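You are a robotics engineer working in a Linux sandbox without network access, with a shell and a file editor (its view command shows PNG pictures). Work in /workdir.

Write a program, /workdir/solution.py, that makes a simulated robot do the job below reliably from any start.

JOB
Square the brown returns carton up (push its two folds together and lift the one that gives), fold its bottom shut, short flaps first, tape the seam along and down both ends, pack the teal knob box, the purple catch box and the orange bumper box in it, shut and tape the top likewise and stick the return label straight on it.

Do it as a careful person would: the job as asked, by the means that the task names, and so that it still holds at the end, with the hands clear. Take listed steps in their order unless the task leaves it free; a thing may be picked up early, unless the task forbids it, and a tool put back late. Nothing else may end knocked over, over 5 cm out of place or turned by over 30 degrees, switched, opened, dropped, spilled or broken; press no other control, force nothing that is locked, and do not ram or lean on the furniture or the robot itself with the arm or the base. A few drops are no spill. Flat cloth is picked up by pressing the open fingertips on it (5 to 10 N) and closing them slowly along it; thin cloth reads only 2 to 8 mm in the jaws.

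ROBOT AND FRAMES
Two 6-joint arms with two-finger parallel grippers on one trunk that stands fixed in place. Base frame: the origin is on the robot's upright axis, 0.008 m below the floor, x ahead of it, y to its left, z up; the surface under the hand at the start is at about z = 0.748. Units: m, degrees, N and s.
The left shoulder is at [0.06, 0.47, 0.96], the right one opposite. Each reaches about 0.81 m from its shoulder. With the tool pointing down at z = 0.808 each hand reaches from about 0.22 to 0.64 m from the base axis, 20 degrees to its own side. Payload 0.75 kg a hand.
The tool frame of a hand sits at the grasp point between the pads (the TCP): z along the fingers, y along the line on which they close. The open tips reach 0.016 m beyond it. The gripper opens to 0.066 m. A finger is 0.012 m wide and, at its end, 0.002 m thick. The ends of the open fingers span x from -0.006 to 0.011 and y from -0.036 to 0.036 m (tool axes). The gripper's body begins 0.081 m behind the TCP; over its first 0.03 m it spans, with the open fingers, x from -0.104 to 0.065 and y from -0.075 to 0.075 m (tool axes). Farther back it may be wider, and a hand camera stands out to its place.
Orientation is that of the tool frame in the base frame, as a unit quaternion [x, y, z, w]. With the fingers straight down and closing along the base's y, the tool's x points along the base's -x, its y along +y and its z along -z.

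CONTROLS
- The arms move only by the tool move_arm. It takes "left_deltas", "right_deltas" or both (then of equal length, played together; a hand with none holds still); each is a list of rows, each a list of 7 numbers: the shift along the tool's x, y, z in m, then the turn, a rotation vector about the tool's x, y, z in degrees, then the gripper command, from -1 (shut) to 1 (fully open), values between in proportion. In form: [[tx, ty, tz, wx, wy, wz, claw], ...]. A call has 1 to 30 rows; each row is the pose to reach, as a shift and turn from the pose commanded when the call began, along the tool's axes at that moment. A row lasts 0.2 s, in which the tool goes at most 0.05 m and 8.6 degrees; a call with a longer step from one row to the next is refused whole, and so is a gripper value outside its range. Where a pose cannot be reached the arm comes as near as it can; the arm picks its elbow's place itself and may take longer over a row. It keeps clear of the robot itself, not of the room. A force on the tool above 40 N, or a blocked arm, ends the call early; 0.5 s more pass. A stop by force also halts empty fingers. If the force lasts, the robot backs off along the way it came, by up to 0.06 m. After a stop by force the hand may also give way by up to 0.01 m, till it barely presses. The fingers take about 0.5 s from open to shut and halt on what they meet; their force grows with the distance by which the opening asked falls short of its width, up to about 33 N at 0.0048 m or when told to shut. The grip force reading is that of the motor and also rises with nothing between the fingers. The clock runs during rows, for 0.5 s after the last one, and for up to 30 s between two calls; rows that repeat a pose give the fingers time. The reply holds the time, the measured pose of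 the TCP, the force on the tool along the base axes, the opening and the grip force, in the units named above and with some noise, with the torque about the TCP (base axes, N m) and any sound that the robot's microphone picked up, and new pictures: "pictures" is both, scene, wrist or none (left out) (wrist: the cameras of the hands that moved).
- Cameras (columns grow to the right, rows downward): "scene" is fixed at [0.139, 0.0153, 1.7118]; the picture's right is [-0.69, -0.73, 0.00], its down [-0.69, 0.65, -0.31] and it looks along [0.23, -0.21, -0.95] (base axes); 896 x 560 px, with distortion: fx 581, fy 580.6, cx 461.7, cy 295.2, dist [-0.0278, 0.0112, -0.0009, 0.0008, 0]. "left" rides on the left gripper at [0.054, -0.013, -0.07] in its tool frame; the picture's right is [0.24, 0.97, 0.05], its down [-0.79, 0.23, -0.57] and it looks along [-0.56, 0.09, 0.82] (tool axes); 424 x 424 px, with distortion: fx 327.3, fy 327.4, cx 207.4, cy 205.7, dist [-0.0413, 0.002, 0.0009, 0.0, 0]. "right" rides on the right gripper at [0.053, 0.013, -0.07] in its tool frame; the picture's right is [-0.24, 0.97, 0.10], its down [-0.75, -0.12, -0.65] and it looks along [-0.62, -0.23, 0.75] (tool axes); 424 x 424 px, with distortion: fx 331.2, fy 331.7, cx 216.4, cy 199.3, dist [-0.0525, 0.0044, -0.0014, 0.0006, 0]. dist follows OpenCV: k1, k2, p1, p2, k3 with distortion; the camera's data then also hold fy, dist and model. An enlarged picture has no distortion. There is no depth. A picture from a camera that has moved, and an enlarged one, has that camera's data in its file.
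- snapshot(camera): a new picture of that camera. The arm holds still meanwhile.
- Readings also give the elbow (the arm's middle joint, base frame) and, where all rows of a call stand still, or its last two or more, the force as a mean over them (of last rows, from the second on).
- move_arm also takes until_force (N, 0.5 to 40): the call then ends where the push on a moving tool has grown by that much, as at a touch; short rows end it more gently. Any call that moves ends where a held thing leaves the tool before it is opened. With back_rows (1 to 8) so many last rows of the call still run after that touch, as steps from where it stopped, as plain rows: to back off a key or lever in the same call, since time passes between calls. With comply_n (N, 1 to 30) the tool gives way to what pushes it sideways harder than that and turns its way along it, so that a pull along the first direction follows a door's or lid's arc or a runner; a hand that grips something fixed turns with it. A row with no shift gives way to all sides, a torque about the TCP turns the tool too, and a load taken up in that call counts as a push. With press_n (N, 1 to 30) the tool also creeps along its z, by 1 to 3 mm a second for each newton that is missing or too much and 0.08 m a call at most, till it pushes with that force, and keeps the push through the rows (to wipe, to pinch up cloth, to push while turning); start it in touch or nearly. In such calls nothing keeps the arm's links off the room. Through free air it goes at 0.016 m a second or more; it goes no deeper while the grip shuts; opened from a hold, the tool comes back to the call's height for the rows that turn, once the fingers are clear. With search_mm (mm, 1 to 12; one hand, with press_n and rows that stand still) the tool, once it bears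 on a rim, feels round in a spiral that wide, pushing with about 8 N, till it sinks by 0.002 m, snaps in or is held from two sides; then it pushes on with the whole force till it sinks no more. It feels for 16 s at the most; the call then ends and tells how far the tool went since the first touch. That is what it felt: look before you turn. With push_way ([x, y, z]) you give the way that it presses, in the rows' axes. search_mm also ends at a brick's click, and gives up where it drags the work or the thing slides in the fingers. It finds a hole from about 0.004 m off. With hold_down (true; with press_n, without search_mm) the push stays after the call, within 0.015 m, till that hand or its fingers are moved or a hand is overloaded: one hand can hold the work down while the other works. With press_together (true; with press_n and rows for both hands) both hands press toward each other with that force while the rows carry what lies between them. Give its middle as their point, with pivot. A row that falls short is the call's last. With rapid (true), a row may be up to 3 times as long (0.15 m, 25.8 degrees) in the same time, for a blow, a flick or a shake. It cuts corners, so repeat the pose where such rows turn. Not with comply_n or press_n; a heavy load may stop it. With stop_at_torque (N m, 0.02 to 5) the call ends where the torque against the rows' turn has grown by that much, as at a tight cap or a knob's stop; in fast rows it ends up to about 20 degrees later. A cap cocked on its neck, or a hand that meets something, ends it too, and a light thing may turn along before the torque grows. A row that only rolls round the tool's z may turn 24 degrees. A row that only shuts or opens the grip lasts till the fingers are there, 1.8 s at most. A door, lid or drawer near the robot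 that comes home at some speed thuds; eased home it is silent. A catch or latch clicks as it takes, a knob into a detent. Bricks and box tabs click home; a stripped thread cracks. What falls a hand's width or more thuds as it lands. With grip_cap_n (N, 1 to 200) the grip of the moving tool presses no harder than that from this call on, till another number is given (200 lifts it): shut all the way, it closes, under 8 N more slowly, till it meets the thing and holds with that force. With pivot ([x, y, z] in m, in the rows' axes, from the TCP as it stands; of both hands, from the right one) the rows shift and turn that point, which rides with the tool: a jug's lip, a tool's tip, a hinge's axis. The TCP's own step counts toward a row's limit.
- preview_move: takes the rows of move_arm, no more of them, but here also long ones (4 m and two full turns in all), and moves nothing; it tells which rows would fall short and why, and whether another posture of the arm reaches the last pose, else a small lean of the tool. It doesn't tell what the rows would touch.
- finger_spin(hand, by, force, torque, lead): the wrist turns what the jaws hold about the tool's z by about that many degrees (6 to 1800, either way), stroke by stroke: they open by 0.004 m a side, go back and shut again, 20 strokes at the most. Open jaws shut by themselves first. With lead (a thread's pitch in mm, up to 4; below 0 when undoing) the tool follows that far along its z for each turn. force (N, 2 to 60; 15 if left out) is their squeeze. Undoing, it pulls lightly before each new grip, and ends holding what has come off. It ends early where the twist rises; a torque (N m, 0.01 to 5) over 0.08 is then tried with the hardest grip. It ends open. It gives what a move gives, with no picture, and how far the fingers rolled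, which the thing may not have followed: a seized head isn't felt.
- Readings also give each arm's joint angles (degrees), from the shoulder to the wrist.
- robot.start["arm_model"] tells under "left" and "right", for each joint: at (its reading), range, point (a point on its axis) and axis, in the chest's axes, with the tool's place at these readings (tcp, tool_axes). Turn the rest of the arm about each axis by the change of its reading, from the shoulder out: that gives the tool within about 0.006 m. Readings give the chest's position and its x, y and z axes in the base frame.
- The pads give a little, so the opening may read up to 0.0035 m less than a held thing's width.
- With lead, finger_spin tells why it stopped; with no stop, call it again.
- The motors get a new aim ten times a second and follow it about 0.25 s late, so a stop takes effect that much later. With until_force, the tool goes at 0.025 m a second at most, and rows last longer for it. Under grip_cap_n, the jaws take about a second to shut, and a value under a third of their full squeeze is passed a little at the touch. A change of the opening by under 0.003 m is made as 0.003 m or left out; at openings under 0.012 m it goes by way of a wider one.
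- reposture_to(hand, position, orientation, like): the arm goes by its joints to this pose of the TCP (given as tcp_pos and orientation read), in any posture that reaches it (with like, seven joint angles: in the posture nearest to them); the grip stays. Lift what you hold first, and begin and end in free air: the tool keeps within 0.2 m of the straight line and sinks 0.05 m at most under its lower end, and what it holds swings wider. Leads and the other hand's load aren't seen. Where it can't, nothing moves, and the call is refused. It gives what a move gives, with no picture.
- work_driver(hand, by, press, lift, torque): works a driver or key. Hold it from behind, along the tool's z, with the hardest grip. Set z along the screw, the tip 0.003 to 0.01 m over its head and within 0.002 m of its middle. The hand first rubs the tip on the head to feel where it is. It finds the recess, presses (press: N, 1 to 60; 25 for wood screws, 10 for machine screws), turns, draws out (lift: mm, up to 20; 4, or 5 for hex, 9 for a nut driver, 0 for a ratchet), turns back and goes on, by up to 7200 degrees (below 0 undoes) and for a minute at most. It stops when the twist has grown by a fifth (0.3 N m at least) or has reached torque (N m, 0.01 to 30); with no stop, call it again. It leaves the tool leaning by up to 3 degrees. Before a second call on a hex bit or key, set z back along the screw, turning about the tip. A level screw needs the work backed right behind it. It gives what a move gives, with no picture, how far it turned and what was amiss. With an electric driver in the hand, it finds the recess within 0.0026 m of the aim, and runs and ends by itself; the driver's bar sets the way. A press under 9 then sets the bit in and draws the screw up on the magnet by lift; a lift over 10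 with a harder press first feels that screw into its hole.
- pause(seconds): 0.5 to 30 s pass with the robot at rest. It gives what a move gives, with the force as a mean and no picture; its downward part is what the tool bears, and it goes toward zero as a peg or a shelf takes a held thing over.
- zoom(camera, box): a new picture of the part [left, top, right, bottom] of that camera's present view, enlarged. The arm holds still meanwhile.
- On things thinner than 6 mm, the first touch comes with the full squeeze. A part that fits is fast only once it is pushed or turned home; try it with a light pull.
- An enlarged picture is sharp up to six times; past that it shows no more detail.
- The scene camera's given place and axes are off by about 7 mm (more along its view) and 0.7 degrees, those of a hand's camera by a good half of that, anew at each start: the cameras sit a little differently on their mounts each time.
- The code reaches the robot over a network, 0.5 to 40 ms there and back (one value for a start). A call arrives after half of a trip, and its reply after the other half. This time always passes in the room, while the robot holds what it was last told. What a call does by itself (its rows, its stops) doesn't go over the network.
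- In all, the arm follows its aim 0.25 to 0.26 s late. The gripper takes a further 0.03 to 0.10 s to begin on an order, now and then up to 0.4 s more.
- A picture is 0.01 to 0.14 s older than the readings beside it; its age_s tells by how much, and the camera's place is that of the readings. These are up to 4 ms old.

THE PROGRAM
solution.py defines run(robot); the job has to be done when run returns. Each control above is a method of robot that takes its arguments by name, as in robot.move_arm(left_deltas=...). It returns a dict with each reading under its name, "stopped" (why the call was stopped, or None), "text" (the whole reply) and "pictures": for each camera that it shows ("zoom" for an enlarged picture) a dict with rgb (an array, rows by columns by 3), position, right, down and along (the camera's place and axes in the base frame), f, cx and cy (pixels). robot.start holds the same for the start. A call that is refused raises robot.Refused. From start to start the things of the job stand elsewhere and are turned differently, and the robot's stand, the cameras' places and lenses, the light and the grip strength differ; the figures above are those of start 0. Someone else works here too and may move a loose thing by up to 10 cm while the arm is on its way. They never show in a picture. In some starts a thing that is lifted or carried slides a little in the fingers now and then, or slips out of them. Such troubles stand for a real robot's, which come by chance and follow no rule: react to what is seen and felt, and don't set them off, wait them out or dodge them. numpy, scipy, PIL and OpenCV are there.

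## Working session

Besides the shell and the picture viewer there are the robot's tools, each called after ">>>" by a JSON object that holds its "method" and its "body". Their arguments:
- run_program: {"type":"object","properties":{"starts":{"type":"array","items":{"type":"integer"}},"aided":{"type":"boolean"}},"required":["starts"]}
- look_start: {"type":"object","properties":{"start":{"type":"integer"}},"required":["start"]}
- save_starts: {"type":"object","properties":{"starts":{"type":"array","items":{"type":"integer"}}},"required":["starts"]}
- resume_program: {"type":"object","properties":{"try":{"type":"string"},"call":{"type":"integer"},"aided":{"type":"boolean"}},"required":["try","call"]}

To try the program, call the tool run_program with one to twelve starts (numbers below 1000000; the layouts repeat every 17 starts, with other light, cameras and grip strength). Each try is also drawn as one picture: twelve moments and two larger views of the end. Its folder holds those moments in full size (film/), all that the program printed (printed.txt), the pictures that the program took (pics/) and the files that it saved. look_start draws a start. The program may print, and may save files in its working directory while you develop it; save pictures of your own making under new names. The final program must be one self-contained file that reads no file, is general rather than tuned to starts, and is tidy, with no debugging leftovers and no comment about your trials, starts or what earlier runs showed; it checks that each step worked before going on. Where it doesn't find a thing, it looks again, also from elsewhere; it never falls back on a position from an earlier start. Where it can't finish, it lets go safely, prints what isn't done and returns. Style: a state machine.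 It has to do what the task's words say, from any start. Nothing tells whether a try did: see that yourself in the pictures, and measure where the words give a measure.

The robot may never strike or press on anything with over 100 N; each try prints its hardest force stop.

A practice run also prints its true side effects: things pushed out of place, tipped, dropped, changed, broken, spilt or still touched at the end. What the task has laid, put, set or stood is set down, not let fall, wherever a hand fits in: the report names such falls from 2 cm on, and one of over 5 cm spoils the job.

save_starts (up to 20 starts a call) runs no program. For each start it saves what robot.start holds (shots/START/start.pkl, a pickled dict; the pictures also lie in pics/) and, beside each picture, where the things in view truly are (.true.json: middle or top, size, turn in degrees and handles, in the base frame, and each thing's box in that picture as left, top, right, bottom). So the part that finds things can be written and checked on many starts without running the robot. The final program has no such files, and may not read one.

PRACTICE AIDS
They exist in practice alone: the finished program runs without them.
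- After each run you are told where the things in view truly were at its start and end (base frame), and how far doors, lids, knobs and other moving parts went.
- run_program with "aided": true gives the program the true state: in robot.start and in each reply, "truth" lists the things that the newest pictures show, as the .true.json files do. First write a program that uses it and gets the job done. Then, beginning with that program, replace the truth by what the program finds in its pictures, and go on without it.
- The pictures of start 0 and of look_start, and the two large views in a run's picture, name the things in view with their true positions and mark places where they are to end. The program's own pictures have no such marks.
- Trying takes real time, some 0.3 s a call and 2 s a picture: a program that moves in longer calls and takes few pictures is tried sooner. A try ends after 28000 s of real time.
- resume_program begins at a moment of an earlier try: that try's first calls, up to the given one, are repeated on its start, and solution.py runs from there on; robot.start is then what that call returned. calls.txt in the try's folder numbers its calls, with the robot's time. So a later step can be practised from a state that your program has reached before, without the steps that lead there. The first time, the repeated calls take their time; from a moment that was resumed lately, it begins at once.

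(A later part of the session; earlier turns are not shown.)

```bash
cd /workdir
cat src/p2_motion.py
```

```text
# ---------------------------------------------------------------- motion

ROW_TIME = 0.2
JOINT_STEP = vec(5, 4.5, 6, 10, 8, 10)  # degrees per row through free air
SAFE_GAP = 0.03
MOST_LAG = 0.045  # a hand that trails its command by much more counts as blocked
NOUGHT = np.zeros(3)
OPEN, SHUT = 1.0, -1.0

# Where a hand's fingertips are to be, how it is turned, its claw, the force that it exerts and,
# where that matters, the sign of its wrist's bend.
Waypoint = namedtuple("Waypoint", "place axes claw force bend", defaults=[NOUGHT, 0])

# What a hand holds: its name, width and weight and, in the hand's axes, its covering balls, its centre
# of mass, the point with which it presses and a direction that must not come to point downward.
Cargo = namedtuple("Cargo", "name width weight balls centre nose upside", defaults=[NOUGHT] * 3)
EMPTY = Cargo(None, 0, 0, NO_BALLS)


def require(condition, trouble):
    if not condition:
        raise Setback(trouble)


def moved(waypoint, by):
    """The waypoint shifted and relieved of its force."""
    return Waypoint(waypoint.place + by, waypoint.axes, waypoint.claw)


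def line(start, end, count):
    """Evenly spaced waypoints after `start` and up to `end`."""
    shares = np.arange(1, count + 1)[:, None] / count
    turns = start.axes @ to_matrix(shares * to_vector(start.axes.T @ end.axes))
    return [Waypoint(start.place + share * (end.place - start.place), axes, end.claw,
                     start.force + share * (end.force - start.force)) for share, axes in zip(shares, turns)]


def rows_needed(start, end, speed):
    return math.ceil(max(np.linalg.norm(end.place - start.place) / (speed * ROW_TIME),
                         np.linalg.norm(end.force - start.force) / 2, angle_between(start.axes, end.axes) / 6, 1))


def rows_apart(q, other_q):
    return np.linalg.norm((q - other_q) / JOINT_STEP, axis=-1)


def joint_line(start, end):
    return np.linspace(start, end, int(2 * rows_apart(start, end)) + 2)


def claw_for(opening):
    return min(opening / 0.033 - 1, OPEN)


class Arm:
    """One arm: its calibration, what it was last told and what it holds."""

    def __init__(self, hand):
        self.hand = hand
        self.offset = np.zeros(6)  # true joint angles less the read ones
        self.mount = np.zeros(6)  # shift and turn of its camera from the stated place
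        self.sense = np.zeros(6)  # the way each joint last moved
        self.claw, self.force = OPEN, NOUGHT
        self.cargo = EMPTY
        self.q = None  # true joint angles that it is meant to have
        self.sent = None  # TCP pose that the robot holds as its command

    @property
    def pose(self):
        return forward(self.hand, self.q)

    @property
    def waypoint(self):
        return Waypoint(*self.pose, self.claw, self.force)

    def margin(self, q):
        """Degrees left to the nearest joint limit."""
        read = q - self.offset
        return np.minimum(read - JOINT_LOW, JOINT_HIGH - read).min(-1)

    def follow(self, q, path):
        """The joint angles at each of some closely spaced waypoints, going on from q."""
        return [q := nearest(inverse(self.hand, waypoint.place, waypoint.axes), q) for waypoint in path]

    def postures(self, path):
        """The joint angles at each waypoint, with the wrist bent the way that suits the whole path."""
        q = [inverse(self.hand, path[0].place, path[0].axes)]
        for start, end in zip(path, path[1:]):
            q += self.follow(q[-1], [end])
            if abs(q[-1][3] - q[-2][3]) > 30 or q[-1][4] * q[-2][4] < 0:
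                q[-1] = self.follow(q[-2], line(start, end, rows_needed(start, end, 0.07)))[-1]
        q = np.array(q)
        other = other_wrist(q[0]) + (q - q[0]) * (1, 1, 1, 1, -1, 1)
        if path[0].bend:
            return q if path[0].bend > 0 else other
        return max(q, other, key=lambda way: min(self.margin(way).min(), 30) - abs(way[0] - self.q).sum() / 60)

    def balls(self, q=None, claw=None):
        return arm_balls(self.hand, self.q if q is None else q,
                         self.claw if claw is None else claw, self.cargo.balls)

    def strained(self):
        """The joint angles to aim at, so that the soft joints bear the cargo and exert the force."""
        place, axes = self.pose
        return (self.q + deflection(self.hand, self.q, place + axes @ self.cargo.centre, self.cargo.weight * Z)
                + deflection(self.hand, self.q, place + axes @ self.cargo.nose, self.force))

    def rows(self, steps):
        """Rows for move_arm that bring the arm truly to each (q, claw, force) in turn."""
        origin, origin_axes = self.sent
        rows = []
        for step in steps:
            before = self.strained()
            self.q, self.claw, self.force = step
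            self.sense = np.clip(self.sense + (self.strained() - before) / 0.3, -1, 1)
            place, axes = forward(self.hand, self.strained() + friction_lead(self.q, self.sense) - self.offset)
            self.sent = place - TIPS_PAST_TCP * axes[:, 2], axes
            shift = (self.sent[0] - origin) @ origin_axes
            rows.append([float(v) for v in (*shift, *to_vector(origin_axes.T @ axes), self.claw)])
        return rows


class Mover:
    """Moves both arms, along straight lines or on planned paths round the known obstacles."""

    def __init__(self, robot):
        self.robot = robot
        self.reading = robot.start
        self.arms = {hand: Arm(hand) for hand in HANDS}
        self.obstacles = {"shoulder plate": [SHOULDER_PLATE]}
        self.sounds = []

    def read_pose(self, hand):
        axes = Rotation.from_quat(self.reading[hand + "_orientation"]).as_matrix()
        return vec(*self.reading[hand + "_tcp_pos"]), axes

    def read_joints(self, hand):
        place, axes = self.read_pose(hand)
        return nearest(inverse(hand, place + TIPS_PAST_TCP * axes[:, 2], axes),
                       MIRROR[hand] * np.delete(self.reading[hand + "_joint angles"], 2))

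    def true_joints(self, hand):
        return self.read_joints(hand) + self.arms[hand].offset

    def true_pose(self, hand):
        return forward(hand, self.true_joints(hand))

    def error(self, hand):
        return self.true_pose(hand)[0] - self.arms[hand].pose[0]

    def closing_in(self):
        """How much nearer to each other the hands are than their waypoints."""
        return (self.error(LEFT) - self.error(RIGHT)) @ unit(self.arms[RIGHT].pose[0] - self.arms[LEFT].pose[0])

    def opening(self, hand):
        return self.reading[hand + "_gripper_width"]

    def empty(self, hands):
        return [hand for hand in hands if self.arms[hand].cargo is EMPTY]

    def holding(self, hand):
        width = self.arms[hand].cargo.width
        return width - min(0.006, 0.7 * width) <= self.opening(hand) < width + 0.006

    def check_hold(self, hand):
        require(self.holding(hand), f"the {self.arms[hand].cargo.name} is not in the fingers")

    def adopt(self, hand):
        """Takes the measured pose as the commanded one, as the robot does after a stop."""
        arm = self.arms[hand]
        arm.sent, arm.q = self.read_pose(hand), self.true_joints(hand)
        arm.sense, arm.force = np.zeros(6), NOUGHT

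    def anchor(self, hand):
        """Commands the present pose outright, so that later rows have a known origin."""
        self.adopt(hand)
        self.reading = self.robot.reposture_to(
            hand=hand, position=list(self.reading[hand + "_tcp_pos"]),
            orientation=list(self.reading[hand + "_orientation"]),
            like=list(self.reading[hand + "_joint angles"]))

    def play(self, steps, hold=1, **options):
        """Plays a list of (q, claw, force) for each hand named, one row apiece."""
        length = max(map(len, steps.values())) + hold
        steps = {hand: s + s[-1:] * (length - len(s)) for hand, s in steps.items()}
        first = 0
        while first < length:
            rows = {hand + "_deltas": self.arms[hand].rows(s[first:first + 30]) for hand, s in steps.items()}
            self.reading = self.robot.move_arm(**rows, **options)
            self.sounds += str(self.reading.get("heard") or "").replace(",", " ").split()
            first += 30
            if self.reading["stopped"]:
                for hand in steps:
                    self.adopt(hand)
                raise Setback(f"the move was stopped: {self.reading['stopped']}")
            for hand in steps:
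                if any(key.startswith(f"{hand} hand out of reach") for key in self.reading):
                    miss = np.linalg.norm(self.error(hand))
                    self.anchor(hand)
                    require(miss < 0.015, "a move fell short")
                    first -= first < length
        for hand in steps:
            self.arms[hand].q = nearest(self.arms[hand].q, self.true_joints(hand))

    def go(self, speed=0.12, hold=1, **paths):
        """Takes each hand named along straight lines through its waypoints, in step."""
        lines = {hand: [self.arms[hand].waypoint] for hand in paths}
        for ends in zip(*paths.values()):
            count = max(rows_needed(lines[hand][-1], end, speed) for hand, end in zip(paths, ends))
            for hand, end in zip(paths, ends):
                lines[hand] += line(lines[hand][-1], end, count)
        joints = {hand: np.array(self.arms[hand].follow(self.arms[hand].q, lines[hand])) for hand in paths}
        splits = np.ceil(np.max([abs(np.diff(q, axis=0)).max(1) for q in joints.values()], axis=0) / 10 + 1e-6)
        steps = {}
        for hand, q in joints.items():
            margins = self.arms[hand].margin(q)
            if margins.min() < min(margins[0] - 0.5, 0):
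                LOG("reach", hand, q[margins.argmin()], margins.argmin(), len(q))
                raise Setback(f"a move is beyond the {hand} arm's reach")
            steps[hand] = [(part, waypoint.claw, waypoint.force)
                           for start, end, waypoint, split in zip(q, q[1:], lines[hand][1:], splits)
                           for part in np.linspace(start, end, int(split) + 1)[1:]]
        self.play(steps, hold)

    def shift(self, speed=0.12, hold=1, **shifts):
        self.go(speed, hold, **{hand: [moved(self.arms[hand].waypoint, by)] for hand, by in shifts.items()})

    def bear(self, hand, force, corrections):
        """Presses on a surface at the hand, feeling for it so many times; returns how far off it was."""
        start, way, off = self.arms[hand].waypoint, unit(force), NOUGHT
        while True:
            self.go(0.04, 1, **{hand: [moved(start, off)._replace(force=force)]})
            miss = self.error(hand) @ way
            LOG("  bear", miss)
            if abs(miss) < 0.003 or not corrections:
                return off
            off, corrections = off + miss * way, corrections - 1

    def let_down(self, hands):
        """Lowers hands until what they hold rests on something."""
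        for _ in range(30):
            starts = {hand: self.arms[hand].waypoint for hand in hands}
            self.go(0.06, **{hand: [start._replace(place=start.place - 0.01 * Z)] for hand, start in starts.items()})
            if np.mean([self.error(hand)[2] for hand in hands]) > 0.007:
                break
        for hand in hands:
            self.arms[hand].cargo = EMPTY

    def change_wrist(self, hand, path):
        """Goes to the start of a path through the straight wrist, the cargo's nose taking the shortest way."""
        arm = self.arms[hand]

        def nose(q):
            place, axes = forward(hand, q)
            return place + axes @ arm.cargo.nose

        route = joint_line(arm.q, arm.postures(path)[0])
        for q, target in zip(route, np.linspace(nose(route[0]), nose(route[-1]), len(route))):
            q[:3] = least_squares(lambda upper: nose(np.r_[upper, q[3:]]) - target, q[:3]).x
        self.play({hand: [(q, arm.claw, NOUGHT) for q in route]})

    def grip(self, hand, claw, hold=3, **options):
        self.play({hand: [(self.arms[hand].q, claw, self.arms[hand].force)]}, hold, **options)

    def wait(self, seconds):
        self.reading = self.robot.pause(seconds=seconds)

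    def clearance(self, hand, q, claw=None, ignore=(), other_q=None):
        """Least gap to the obstacles, and to the other arm unless "arm" is to be ignored."""
        centres, radii = self.arms[hand].balls(q, claw)
        gaps = [(distance_to(slab, centres) - radii).min(-1)
                for name, slabs in self.obstacles.items() if name not in ignore for slab in slabs]
        column = Slab(SHOULDER[hand] - 0.06 * Z, np.eye(3), vec(0.06, 0.06, 0.1))
        gaps.append((distance_to(column, centres) - radii)[..., :-12].min(-1))
        if "arm" not in ignore:
            others, other_radii = self.arms[LEFT if hand == RIGHT else RIGHT].balls(other_q)
            apart = np.linalg.norm(centres[..., None, :] - others[..., None, :, :], axis=-1)
            gaps.append((apart - radii[:, None] - other_radii).min((-1, -2)))
        return np.min(gaps, axis=0)

    def ease(self, hand, path, ignore=()):
        """How easily a hand passes through waypoints: 1 with ample room, below 0 not at all."""
        q = self.arms[hand].postures(path)
        gaps = self.clearance(hand, q, max(waypoint.claw for waypoint in path), ("arm", *ignore))
        return min((self.arms[hand].margin(q).min() - 1) / 8, (q[:, 2].min() - 48) / 12,
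                   0.45 + abs(q[:, 4]).min() / 50, gaps.min() / 0.015, 1)

    def plan(self, hand, goal, claw, other_q):
        """Joint angles, row by row, of a free route: random trees grown from both ends, then pulled taut."""
        arm = self.arms[hand]
        ends = np.array([arm.q, goal])
        end_gaps = self.clearance(hand, ends, claw, other_q=other_q) - 0.004
        random = np.random.default_rng(0)

        def reached(start, end):
            way = joint_line(start, end)
            wanted = np.minimum((end_gaps + 0.004 * rows_apart(way[:, None], ends)).min(1), SAFE_GAP)
            free = self.clearance(hand, way, claw, other_q=other_q) > wanted
            free &= (forward(hand, way)[1] @ arm.cargo.upside)[:, 2] > -0.2
            return end if free.all() else way[max(free.argmin() - 2, 0)]

        def grown(tree, target):
            route = min(tree, key=lambda route: rows_apart(route[-1], target))
            tree.append(route + [reached(route[-1], target)])
            return tree[-1][-1]

        trees, target = ([[arm.q]], [[goal]]), goal
        for attempt in range(1, 500):
            meeting = grown(trees[1 - attempt % 2], target)
            if grown(trees[attempt % 2], meeting) is meeting:
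                break
            spread = min(1 + attempt / 8, 7)
            target = arm.q + np.clip(random.uniform(-0.3, 1.3), 0, 1) * (goal - arm.q)
            target += random.normal(size=6) * random.uniform(0, spread) * JOINT_STEP
            target[1] -= random.uniform(0, 8 * spread)
            target = target.clip(JOINT_LOW + 8, JOINT_HIGH - 8)
        else:
            raise Setback(f"there is no free path for the {hand} arm")
        corners = trees[0][-1] + trees[1][-1][-2::-1]
        route = np.vstack([joint_line(a, b) for a, b in zip(corners, corners[1:])])
        for _ in range(60 * (attempt > 1)):
            first, last = np.sort(random.integers(-4, len(route) + 4, 2)).clip(0, len(route) - 1)
            if (reached(route[first], route[last]) == route[last]).all():
                route = np.vstack([route[:first], joint_line(route[first], route[last]), route[last + 1:]])
        return self.paced(hand, route)

    @staticmethod
    def paced(hand, q):
        """Spreads rows over a path in joint space, easing in and out."""
        places, axes = forward(hand, q)
        effort = np.max([np.linalg.norm(np.diff(places, axis=0), axis=1) / 0.036,
                         [angle_between(a, b) / 6.5 for a, b in zip(axes, axes[1:])],
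                         abs(np.diff(q, axis=0) / JOINT_STEP).max(1)], axis=0)
        done = np.r_[0, np.cumsum(effort + 1e-9)]
        pace = np.r_[0.4, np.ones(math.ceil(done[-1]) - 1), 0.5, 0.2]
        marks = np.cumsum(pace) / pace.sum() * done[-1]
        return np.column_stack([np.interp(marks, done, joint) for joint in q.T])

    def travel(self, hold=1, **paths):
        """Takes each hand named to the start of its path on a free route; both at once where that is safe."""
        routes = {}
        for hand, path in paths.items():
            arm = self.arms[hand]
            goal = arm.postures(path)[0]
            if arm.margin(goal) < 0:
                LOG("reach", hand, goal)
                raise Setback(f"a place is beyond the {hand} arm's reach")
            other_q = next(iter(routes.values()))[-1] if routes else None
            routes[hand] = self.plan(hand, goal, max(path[0].claw, arm.claw), other_q)
        steps = {hand: [(q, paths[hand][0].claw, NOUGHT) for q in route] for hand, route in routes.items()}
        if len(routes) == 2:
            rows = np.arange(max(map(len, routes.values())))
            left, right = (routes[hand].take(rows, axis=0, mode="clip") for hand in HANDS)
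            gaps = self.clearance(LEFT, left, ignore=self.obstacles, other_q=right)
            if gaps.min() < min(SAFE_GAP, gaps[0], gaps[-1]):
                first = next(iter(paths))
                self.play({first: steps.pop(first)}, 0)
        if steps:
            self.play(steps, hold)
```

```bash
cd /workdir && W=330 ./G 0 317 327; echo; W=300 ./G 14 162 166;  echo; W=300 ./G 7 94 97; echo; grep -h '!!' runs/080*/log.txt | grep -v "heard" | sed 's/^\[[0-9 ]*\] *//; s/[0-9.]\+/N/g' | cut -c1-200 | sort | uniq -c | sort -rn | head -20; grep -h "heard" runs/080*/log.txt | grep -o "'sound': '[a-z]*'" | sort | uniq -c
```

```text
[317 646] == PACK
[320 650] find orange bumper box (.256 .130 48 .750 .975) .676 | [.256 .129 .763] 48.0
[321 652]   !! {'right hand out of reach approached as far as the arm can': "row 8 (row 8: the arm would meet the robot's body; short by .003 m and .0 degrees)"}
[322 652] FAIL _answer<call<call<anchor<go<pick_box<pack_box<pack Refused('it found no way there; nothing moved')
[323 652] T | BB=90 FB=90 LB=90 LW=90 [.405 -.104 .8] y-35.0 t90
[323 652] == RECOVER
[327 655] FAIL _answer<call<call<anchor<free_hands<recover Refused('it found no way there; nothing moved')

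[164 323] T [0,0,-1] [2,17,33] | BT=10 FT=-6 LB=113 LW=88 RB=92 [.3 -.205 .871] y-37.0 t90
[165 324]   !! {'right hand out of reach approached as far as the arm can': "row 1 (row 1: the arm can't take that pose from this posture; short by .0 m and 5.0 degrees)"}
[166 325] FAIL grip<crease_flap<fold_short ('a move fell short')

[96 212]   !! {'left hand out of reach approached as far as the arm can': "row 1 (row 1: the arm can't take that pose from this posture; short by .0 m and 4.0 degrees)"}
[97 213] FAIL grip<carry_by_flap<set_in_place ('a move fell short')

     10 !! {'stopped': 'stopped in row N (right hand): the held thing left the tool; the commanded pose is now the measured one', 'stopped in row N (right hand)': 'the held thing left the tool; the commanded 
      4 !! {'stopped': 'stopped in row N (left hand): the force on the tool passed its limit at N N (the readings are from after the stop); the commanded pose is now the measured one', 'stopped in row N (left
      2 !! {'right hand out of reach, approached as far as the arm can': "row N (row N: the arm would meet the robot's body; short by N m and N degrees)"}
      1 !! {'right hand out of reach, approached as far as the arm can': "row N (row N: the arm can't take that pose from this posture; short by N m and N degrees)"}
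      1 !! {'left hand out of reach, approached as far as the arm can': "row N (row N: the arm can't take that pose from this posture; short by N m and N degrees)"}
```

```bash
cd /workdir && sed -n 163,167p runs/080_start14/calls.txt | cut -c1-200; sed -n 319,323p runs/080_start0/calls.txt | cut -c1-200; grep -h 'out of reach' runs/0[5-8]*/log.txt | sed "s/.*arm can': //" | cut -c1-130 | sort | uniq -c | sort -rn | head -30
```

```text
163 322.6 s pause
164 322.6 s zoom
165 324.5 s move_arm
166 325.2 s reposture_to
167 325.2 s zoom
319 650.1 s zoom
320 650.2 s snapshot
321 652.4 s move_arm
322 652.4 s zoom
323 653.1 s reposture_to
      2 "row 1 (row 1: the arm can't take that pose from this posture; short by 0.0 m and 4.0 degrees)"}
      1 'row 10 (row 10: joint 6 at its end (1 is at the shoulder); short by 0.001 m and 3.0 degrees)'}
      1 'row 1 (row 1: the arm is stretched; short by 0.007 m and 0.0 degrees)'}
      1 'row 1 (row 1: joint 4, 6 at its end (1 is at the shoulder); short by 0.004 m and 4.0 degrees)'}
      1 "row 8 (row 8: the arm would meet the robot's body; short by 0.003 m and 0.0 degrees)"}
      1 "row 7 (row 7: the arm would meet the robot's body; short by 0.006 m and 0.0 degrees)"}
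      1 "row 5 (row 5: the arm would meet the robot's body; short by 0.004 m and 0.0 degrees)"}
      1 "row 19 (row 19: the arm can't take that pose from this posture; short by 0.004 m and 1.0 degrees)"}
      1 "row 1 (row 1: the arm can't take that pose from this posture; short by 0.0 m and 5.0 degrees)"}
```

```bash
cd /workdir && cat src/p6_bench.py
```

```text
# ---------------------------------------------------------------- the opened carton

CARTON, TABLE = "carton", "table"
LYING, BOTTOM_UP, UPRIGHT = 90, 0, 180  # its postures, by its roll about its length
FAR_END, LEFT_SIDE, NEAR_END, RIGHT_SIDE = SIDES = range(4)  # a quarter turn apart
SHORT_FLAPS, LONG_FLAPS = [FAR_END, NEAR_END], [LEFT_SIDE, RIGHT_SIDE]
END_FACE = HALF_LENGTH + BOARD
TAPE_HALF = vec(END_FACE, 0.024, 0.0003)


class Carton:
    """The opened carton: x, y, yaw, table height, corner angle and its four upper flaps' angles.

    While it lies on a long wall, x and y are those of that wall's middle.
    """

    def __init__(self, posture, params, taped=False):
        self.posture, self.params, self.taped = posture, params, taped
        self.yaw, self.corner, self.flaps = params[2], params[4], params[5:]
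        self.along, self.across = heading(self.yaw), heading(self.yaw + 90)
        self.centre, self.axes = pose_of(params)
        if posture == LYING:
            self.axes = self.axes @ turn(0, 90)
            self.centre += BOARD * Z + HALF_WIDTH * self.axes @ heading(self.corner)
        else:
            self.centre += (HALF_HEIGHT + BOARD / 2 + FLAP * (posture == BOTTOM_UP)) * Z

    def with_params(self, params):
        return Carton(self.posture, params, self.taped)

    def with_flaps(self, sides, angle):
        return self.with_params(np.r_[self.params[:5], np.where(np.isin(SIDES, sides), angle, self.flaps)])

    def toward(self, other, share, height):
        """The centre, at a height, and the yaw on a share of the way to another place."""
        x, y, yaw = (self.params + share * (other.params - self.params))[:3]
        return vec(x, y, height), yaw

    def top(self, along=0.0, across=0.0, up=0.0):
        """A point, from the middle of the upper face as it is when shut."""
        return self.centre + self.axes @ vec(along, across, up + HALF_HEIGHT + BOARD / 2)

    @property
    def footprint(self):
        """The space that it takes up when standing, with some to spare."""
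        return Slab(self.centre, self.axes, vec(END_FACE + 0.02, HALF_WIDTH + 0.02, 0.2))

    def hinge(self, side):
        """The middle of an upper flap's crease, and axes whose x points out of the carton."""
        if side in LONG_FLAPS:
            middle, axes, height = HALF_WIDTH * heading(self.corner + 90 * side - 90), turn(2, 90 * side), HALF_HEIGHT
        else:
            middle, axes = HALF_LENGTH * heading(90 * side), turn(2, self.corner + 90 * side - 90)
            height = HALF_HEIGHT - BOARD
        return self.centre + self.axes @ (middle + axes @ vec(BOARD / 2, 0, height)), self.axes @ axes

    def outline(self):
        parts = [sheet_outline(Slab(self.top(up=0.002), self.axes, TAPE_HALF), (9, 2))] * self.taped
        for side in SIDES:
            hinge, axes = self.hinge(side)
            short = side in SHORT_FLAPS
            length, height, count = (HALF_WIDTH, HALF_HEIGHT - BOARD, 5) if short else (HALF_LENGTH, HALF_HEIGHT, 7)
            flap, bent = vec(BOARD / 2, length - BOARD * short, FLAP / 2), axes @ turn(1, -self.flaps[side])
            wall = Slab(hinge - height * axes[:, 2], axes, vec(BOARD / 2, length, height))
            parts += [slab_outline(wall, (0, count * (self.posture == UPRIGHT), 4)),
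                      slab_outline(Slab(hinge + FLAP / 2 * bent[:, 2], bent, flap), (0, count, 3))]
            if self.posture != UPRIGHT:
                parts.append(slab_outline(Slab(hinge - (2 * height + FLAP / 2) * axes[:, 2], axes, flap), (0, count, 3)))
        return assemble(parts)

    @property
    def slabs(self):
        return self.outline.slabs

    @property
    def looseness(self):
        """What a mishap may have changed in its shape."""
        if self.taped:
            return {}
        return {"corners": range(15, 125, 5)} if self.posture == LYING else {"flaps": np.flatnonzero(self.flaps < FOLDED)}

    def sighted(self, views, others, flaps=(), corners=()):
        """The carton as the views show it, and how well they do (0: not at all).

        The flaps named may be at any angle, and its corner angle any of those given.
        """
        fitter = Fitter(lambda params: self.with_params(params).outline, views, others)
        leeway = vec(0.01, 0.01, 4, 0, 3, *[3 * (self.posture != LYING and not self.taped)] * 4)

        def swept(params, index, values):
            return fitter.search([np.r_[params[:index], value, params[index + 1:]] for value in values], blur=0.002)[0]

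        def settled(params):
            for side in flaps:
                params = swept(params, 5 + side, range(-12, 115, 3))
            return fitter.refine(params, leeway)

        starts = [np.r_[self.params[:4], corner, self.flaps] for corner in corners or [self.corner]]
        fit = settled(fitter.locate(starts, leeway, 0.024 if corners else 0.008, (-3, 0, 3), 0.004))
        for radius, turns, step in ((0.03, (-8, -4, 0, 4, 8), 0.005), (0.14, range(-36, 37, 4), 0.008)):
            other = fitter.locate([fit], leeway, radius, turns, step, 2)
            if fitter.support(other) > 1.1 * fitter.support(fit):
                fit = settled(other)
        LOG("carton", fit, fitter.support(fit))
        return self.with_params(fit), fitter.support(fit) * (fitter.support(fit) > 0.18)


# ---------------------------------------------------------------- the bench

SURVEY_JOINTS = {
    LEFT: [(-60, 15, 107, 77, 42, 29), (-53, 12, 93, 13, 60, -63), (-40, 9, 110, -44, 31, -23),
           (-14, -10, 139, -84, 29, -105), (-31, 29, 60, -59, 60, -119), (-17, 28, 62, -53, 76, -13),
           (-10, 2, 114, -37, 82, -2)],
    RIGHT: [(22, -23, 142, -52, 29, -72), (51, 25, 97, -82, 75, -54), (41, 18, 89, -9, 61, 67),
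            (14, 14, 78, 45, 61, 120), (35, 24, 72, 16, 67, 33), (5, 20, 81, 59, 87, -2),
            (10, -30, 150, 78, 39, -5)]}


def block(low, high):
    return Slab((vec(*low) + high) / 2, np.eye(3), (vec(*high) - low) / 2)


def easiest(choices, *ratings):
    """The first choice that is easy by all ratings, else the one whose worst rating is best; with that rating."""
    best, best_ease = None, -np.inf
    for choice in choices:
        ease = np.inf
        for rate in ratings:
            if ease > best_ease:
                ease = min(ease, rate(choice))
        if ease > best_ease:
            best, best_ease = choice, ease
        if best_ease >= 0.6:
            break
    return best, best_ease


def alike(params, other, leeway=1):
    """Whether two places of a thing are much the same."""
    return np.linalg.norm((params - other)[:3] / (0.02, 0.02, 10)) < leeway


def bearing(hand, point):
    """The azimuth of a point from a hand's shoulder."""
    return azimuth_of(point - SHOULDER[hand])


class Bench:
    """What is known of the table and the things on it, and the looking that keeps it true."""

    def __init__(self, mover):
        self.mover, self.eyes = mover, Eyes(mover)
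        self.things = things_of_the_job()
        self.table = self.edge = self.own_area = None
        self.survey_views = []
        self.rivals = []  # how else the carton may have ended up, should the present step go wrong
        mover.obstacles["unknown"] = [block((0.1, -1, 0), (1.3, 1, 0.86)), block((0.6, -1, 0), (1.3, 1, 1))]

    def others(self, *names):
        return [slab for other in self.things if other not in names for slab in self.mover.obstacles.get(other, [])]

    def room(self, slabs, names):
        """The least gap between some slabs and the things named."""
        points = np.vstack([self.things[name].outline.points for name in names])
        return min(distance_to(slab, points).min() for slab in slabs)

    def box_ease(self, slabs):
        """Rates a space as easy if no box is in it, else as fairly so, since boxes can be moved."""
        return 0.61 - 0.08 * sum(self.room(slabs, [name]) < 0.002 for name in BOXES)

    def note(self, name, thing=None):
        """Records where a thing now is."""
        self.things[name] = thing or self.things[name]
        self.mover.obstacles[name] = self.things[name].slabs
        if name == CARTON:
            self.mover.obstacles.pop(FLAT, None)

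    def survey(self):
        """Looks at the table from all round, calibrates the arms and cameras and finds the things."""
        views = self.survey_views
        aside = 8 * sin(5 * len(views)) * vec(1, 0, 0, 0, 0, 1)
        for pair in zip(*SURVEY_JOINTS.values()):
            self.mover.travel(hold=2, **{h: [Waypoint(*forward(h, aside + q), OPEN)] for h, q in zip(HANDS, pair)})
            views += [self.eyes.wrist(hand) for hand in HANDS]
        self.park()
        views += [self.eyes.scene(vec(0.47, y, 0.75), 0.29) for y in (0.22, -0.1, -0.42)]
        self.table = table_height(self.eyes.calibrate(views))
        DUMP("survey", views)
        for name, thing in self.things.items():
            thing.params = None
            if not thing.find(views, self.table, self.others(name)):
                raise Setback(f"the {name} was not found")
            self.note(name)
        foot, facing = self.things[GUIDE].pose
        self.edge = min(table_edge(views, self.table, self.others(GUN)), foot[0] - 0.33,
                        *(self.things[name].outline.points[:, 0].min() for name in BOXES))
        corners = np.vstack([thing.outline.points[:, :2] for thing in self.things.values()])
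        self.own_area = cv2.convexHull(np.vstack([corners, corners * (0, 1) + (self.edge, 0)]).astype(np.float32))
        border = max(self.things[name].params[1] for name in BOXES) + 0.06
        self.mover.obstacles[TABLE] = [block((0.15, -1, 0), (1.3, 1, self.table))]
        self.mover.obstacles["unknown"] = [
            placed(Slab(LEAFLET.centre - 0.05 * LEAFLET.axes[:, 2], LEAFLET.axes, vec(0.15, 0.25, 0.05)), foot, facing),
            block((0.15, border, 0), (1.3, 1, self.table + 0.03)),
            block(self.things[LABEL].pose[0] + (-0.03, 0.08, 0), (1.3, 1, self.table + 0.08)),
            block(foot + (-0.05, 0.55, 0), (1.3, 1, self.table + 0.27)),
            block((foot[0] + 0.2, -1, 0), (1.3, 1, self.table + 0.3))]
        views.clear()

    def park(self, hands=HANDS):
        """Folds arms back to where they hide least of the table from the scene camera."""
        spots = level_grid((0.28, -0.6), (0.76, 0.36), 0.75, 0.05)
        goals = {}
        for hand in hands:
            arm = self.mover.arms[hand]
            choices = [vec(waist * MIRROR[hand][0], -35, 125, 0, 80, 0) for waist in range(0, -121, -20)]
            q = min(choices, key=lambda q: behind_balls(self.eyes.overview.place, spots, *arm.balls(q)).sum())
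            if rows_apart(q, arm.q) > 2:
                goals[hand] = [Waypoint(*forward(hand, q), arm.claw, bend=1)]
        self.mover.travel(**goals)

    def watch(self, target, hands=HANDS, aside=0):
        """Draws hands back to where their cameras show a place and they hardly hide it."""
        around = target + level_grid((-0.12, -0.12), (0.13, 0.13), 0, 0.04)
        goals = {}
        for hand in hands:
            arm = self.mover.arms[hand]

            def cost(waypoint):
                q = inverse(hand, waypoint.place, waypoint.axes)
                hidden = behind_balls(self.eyes.overview.place, around, *arm.balls(q)).mean()
                return 2 * hidden + abs((q - arm.q) / JOINT_STEP).max() / 60 - self.mover.ease(hand, [waypoint])

            choices = []
            for swing, pitch, distance in itertools.product((-35, -15, 5, 25), (36, 48, 60), (0.3, 0.4, 0.5)):
                azimuth = bearing(hand, target) - MIRROR[hand][0] * (swing + aside)
                axes = aim(azimuth, pitch + 34)
                choices.append(Waypoint(target - distance * aim(azimuth, pitch)[:, 2] - axes @ CAMERA_PLACE, axes, OPEN))
            if self.mover.ease(hand, best := [min(choices, key=cost)]) > 0:
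                goals[hand] = best
        self.mover.travel(hold=2, **goals)

    def middle(self, name):
        thing = self.things[name]
        return thing.top() if name == CARTON else np.mean([slab.centre for slab in thing.slabs], axis=0)

    def glance(self, name, hands, **loose):
        """Whether a thing is found in what the scene camera and some hands' cameras now show."""
        thing = self.things[name]
        views = [self.eyes.scene(self.middle(name), 0.3 if name in (FLAT, CARTON, GUN) else 0.2)]
        views += [self.eyes.wrist(hand) for hand in hands]
        DUMP(name.split()[0], views, thing=thing.params, posture=getattr(thing, "posture", None), taped=getattr(thing, "taped", None), others=self.others(name), loose=loose)
        if name == CARTON:
            thing, support = thing.sighted(views, self.others(name), **loose)
        else:
            support = thing.find(views, self.table, self.others(name))
        if support:
            self.note(name, thing)
        return support > 0

    def look(self, name, hands=HANDS, step_back=False, **loose):
        """Sees where a thing now is; from other places too, where the present views fail or surprise."""
        known, expected = self.things[name], self.things[name].params
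        for attempt in range(step_back, 4):
            if attempt > step_back:
                hands = self.mover.empty(HANDS)
            if attempt:
                self.watch(self.middle(name), hands, (0, 0, -20, 20)[attempt])
            if self.glance(name, hands, **loose) and (attempt or alike(self.things[name].params, expected)):
                return self.things[name]
            known.params = expected
            self.note(name, known)
        raise Setback(f"the {name} was not found")

    def approach(self, name, plan):
        """Brings the hands to the start of a plan, made anew as long as the thing is seen to have moved.

        `plan` gives a list of waypoints for each hand; the last such plan is returned.
        """
        paths = plan()
        for _ in range(4):
            self.park(self.mover.empty(set(HANDS) - set(paths)))
            self.mover.travel(hold=2, **paths)
            self.look(name, self.mover.empty(paths))
            paths = plan()
            here = {hand: self.mover.arms[hand].waypoint for hand in paths}
            if all(np.linalg.norm(path[0].place - here[hand].place) < 0.02
                   and angle_between(path[0].axes, here[hand].axes) < 12 for hand, path in paths.items()):
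                return paths
        raise Setback(f"the {name} does not stay in one place")

    def find_carton(self):
        """Looks which of its possible postures the carton has after a mishap."""
        guesses = [self.things[CARTON], *self.rivals] if CARTON in self.things else self.rivals
        if not guesses:
            return
        hands, middle = self.mover.empty(HANDS), guesses[-1].centre
        self.watch(middle, hands)
        views = [self.eyes.scene(middle, 0.35), *map(self.eyes.wrist, hands)]
        others = self.others(CARTON, FLAT)
        carton, support = max((guess.sighted(views, others, **guess.looseness) for guess in guesses), key=lambda fit: fit[1])
        flat = self.things[FLAT]
        if guesses[0].posture == LYING and not guesses[0].taped and flat.find(views, self.table, others) > support:
            self.things.pop(CARTON, None)
            self.mover.obstacles.pop(CARTON, None)
            self.note(FLAT)
        else:
            require(support, "the carton was not found")
            self.note(CARTON, carton)
        self.rivals = []

    def lift(self, hand, cargo, height):
        """Makes sure that a hand has got hold of a thing, and lifts it."""
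        self.mover.arms[hand].cargo = cargo
        self.mover.check_hold(hand)
        del self.mover.obstacles[cargo.name]
        start = self.mover.arms[hand].waypoint
        rises = ([moved(start, 0.015 * Z), moved(start, 0.035 * Z + by), moved(start, height * Z + by)]
                 for by in [NOUGHT] + [0.025 * heading(way) for way in range(0, 360, 45) if cargo.name in BOXES])
        self.mover.go(0.08, **{hand: easiest(rises, lambda path: self.mover.ease(hand, path[2:]))[0]})
        self.mover.check_hold(hand)

    def free_hands(self):
        """Sets the carton down, notes what has been dropped, and takes the hands up out of the work."""
        mover = self.mover
        carrying = [hand for hand in HANDS if mover.arms[hand].cargo.name == CARTON and mover.holding(hand)]
        if carrying:
            mover.let_down(carrying)
        for hand, arm in mover.arms.items():
            mover.anchor(hand)
            name = arm.cargo.name
            if name and not mover.holding(hand):
                if name != CARTON:
                    place, axes = arm.pose
                    self.things[name].params = np.r_[(place + axes @ arm.cargo.centre)[:2], self.things[name].params[2:]]
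                arm.cargo = EMPTY
                self.note(name)
            if arm.cargo is EMPTY:
                mover.shift(**{hand: 0.008 * Z})
                mover.grip(hand, OPEN if mover.opening(hand) > 0.001 else SHUT, grip_cap_n=200)
        for hand, arm in mover.arms.items():
            back = moved(arm.waypoint, 0.01 * Z - 0.02 * arm.pose[1][:, 2] * (arm.cargo is EMPTY))
            rises = [[back, moved(back, up * Z)] for up in (0.03, 0.07, 0.12, 0.17)]
            if mover.clearance(hand, arm.q) < SAFE_GAP:
                mover.go(0.08, **{hand: easiest(rises, lambda path: mover.ease(hand, path[1:]))[0]})
```

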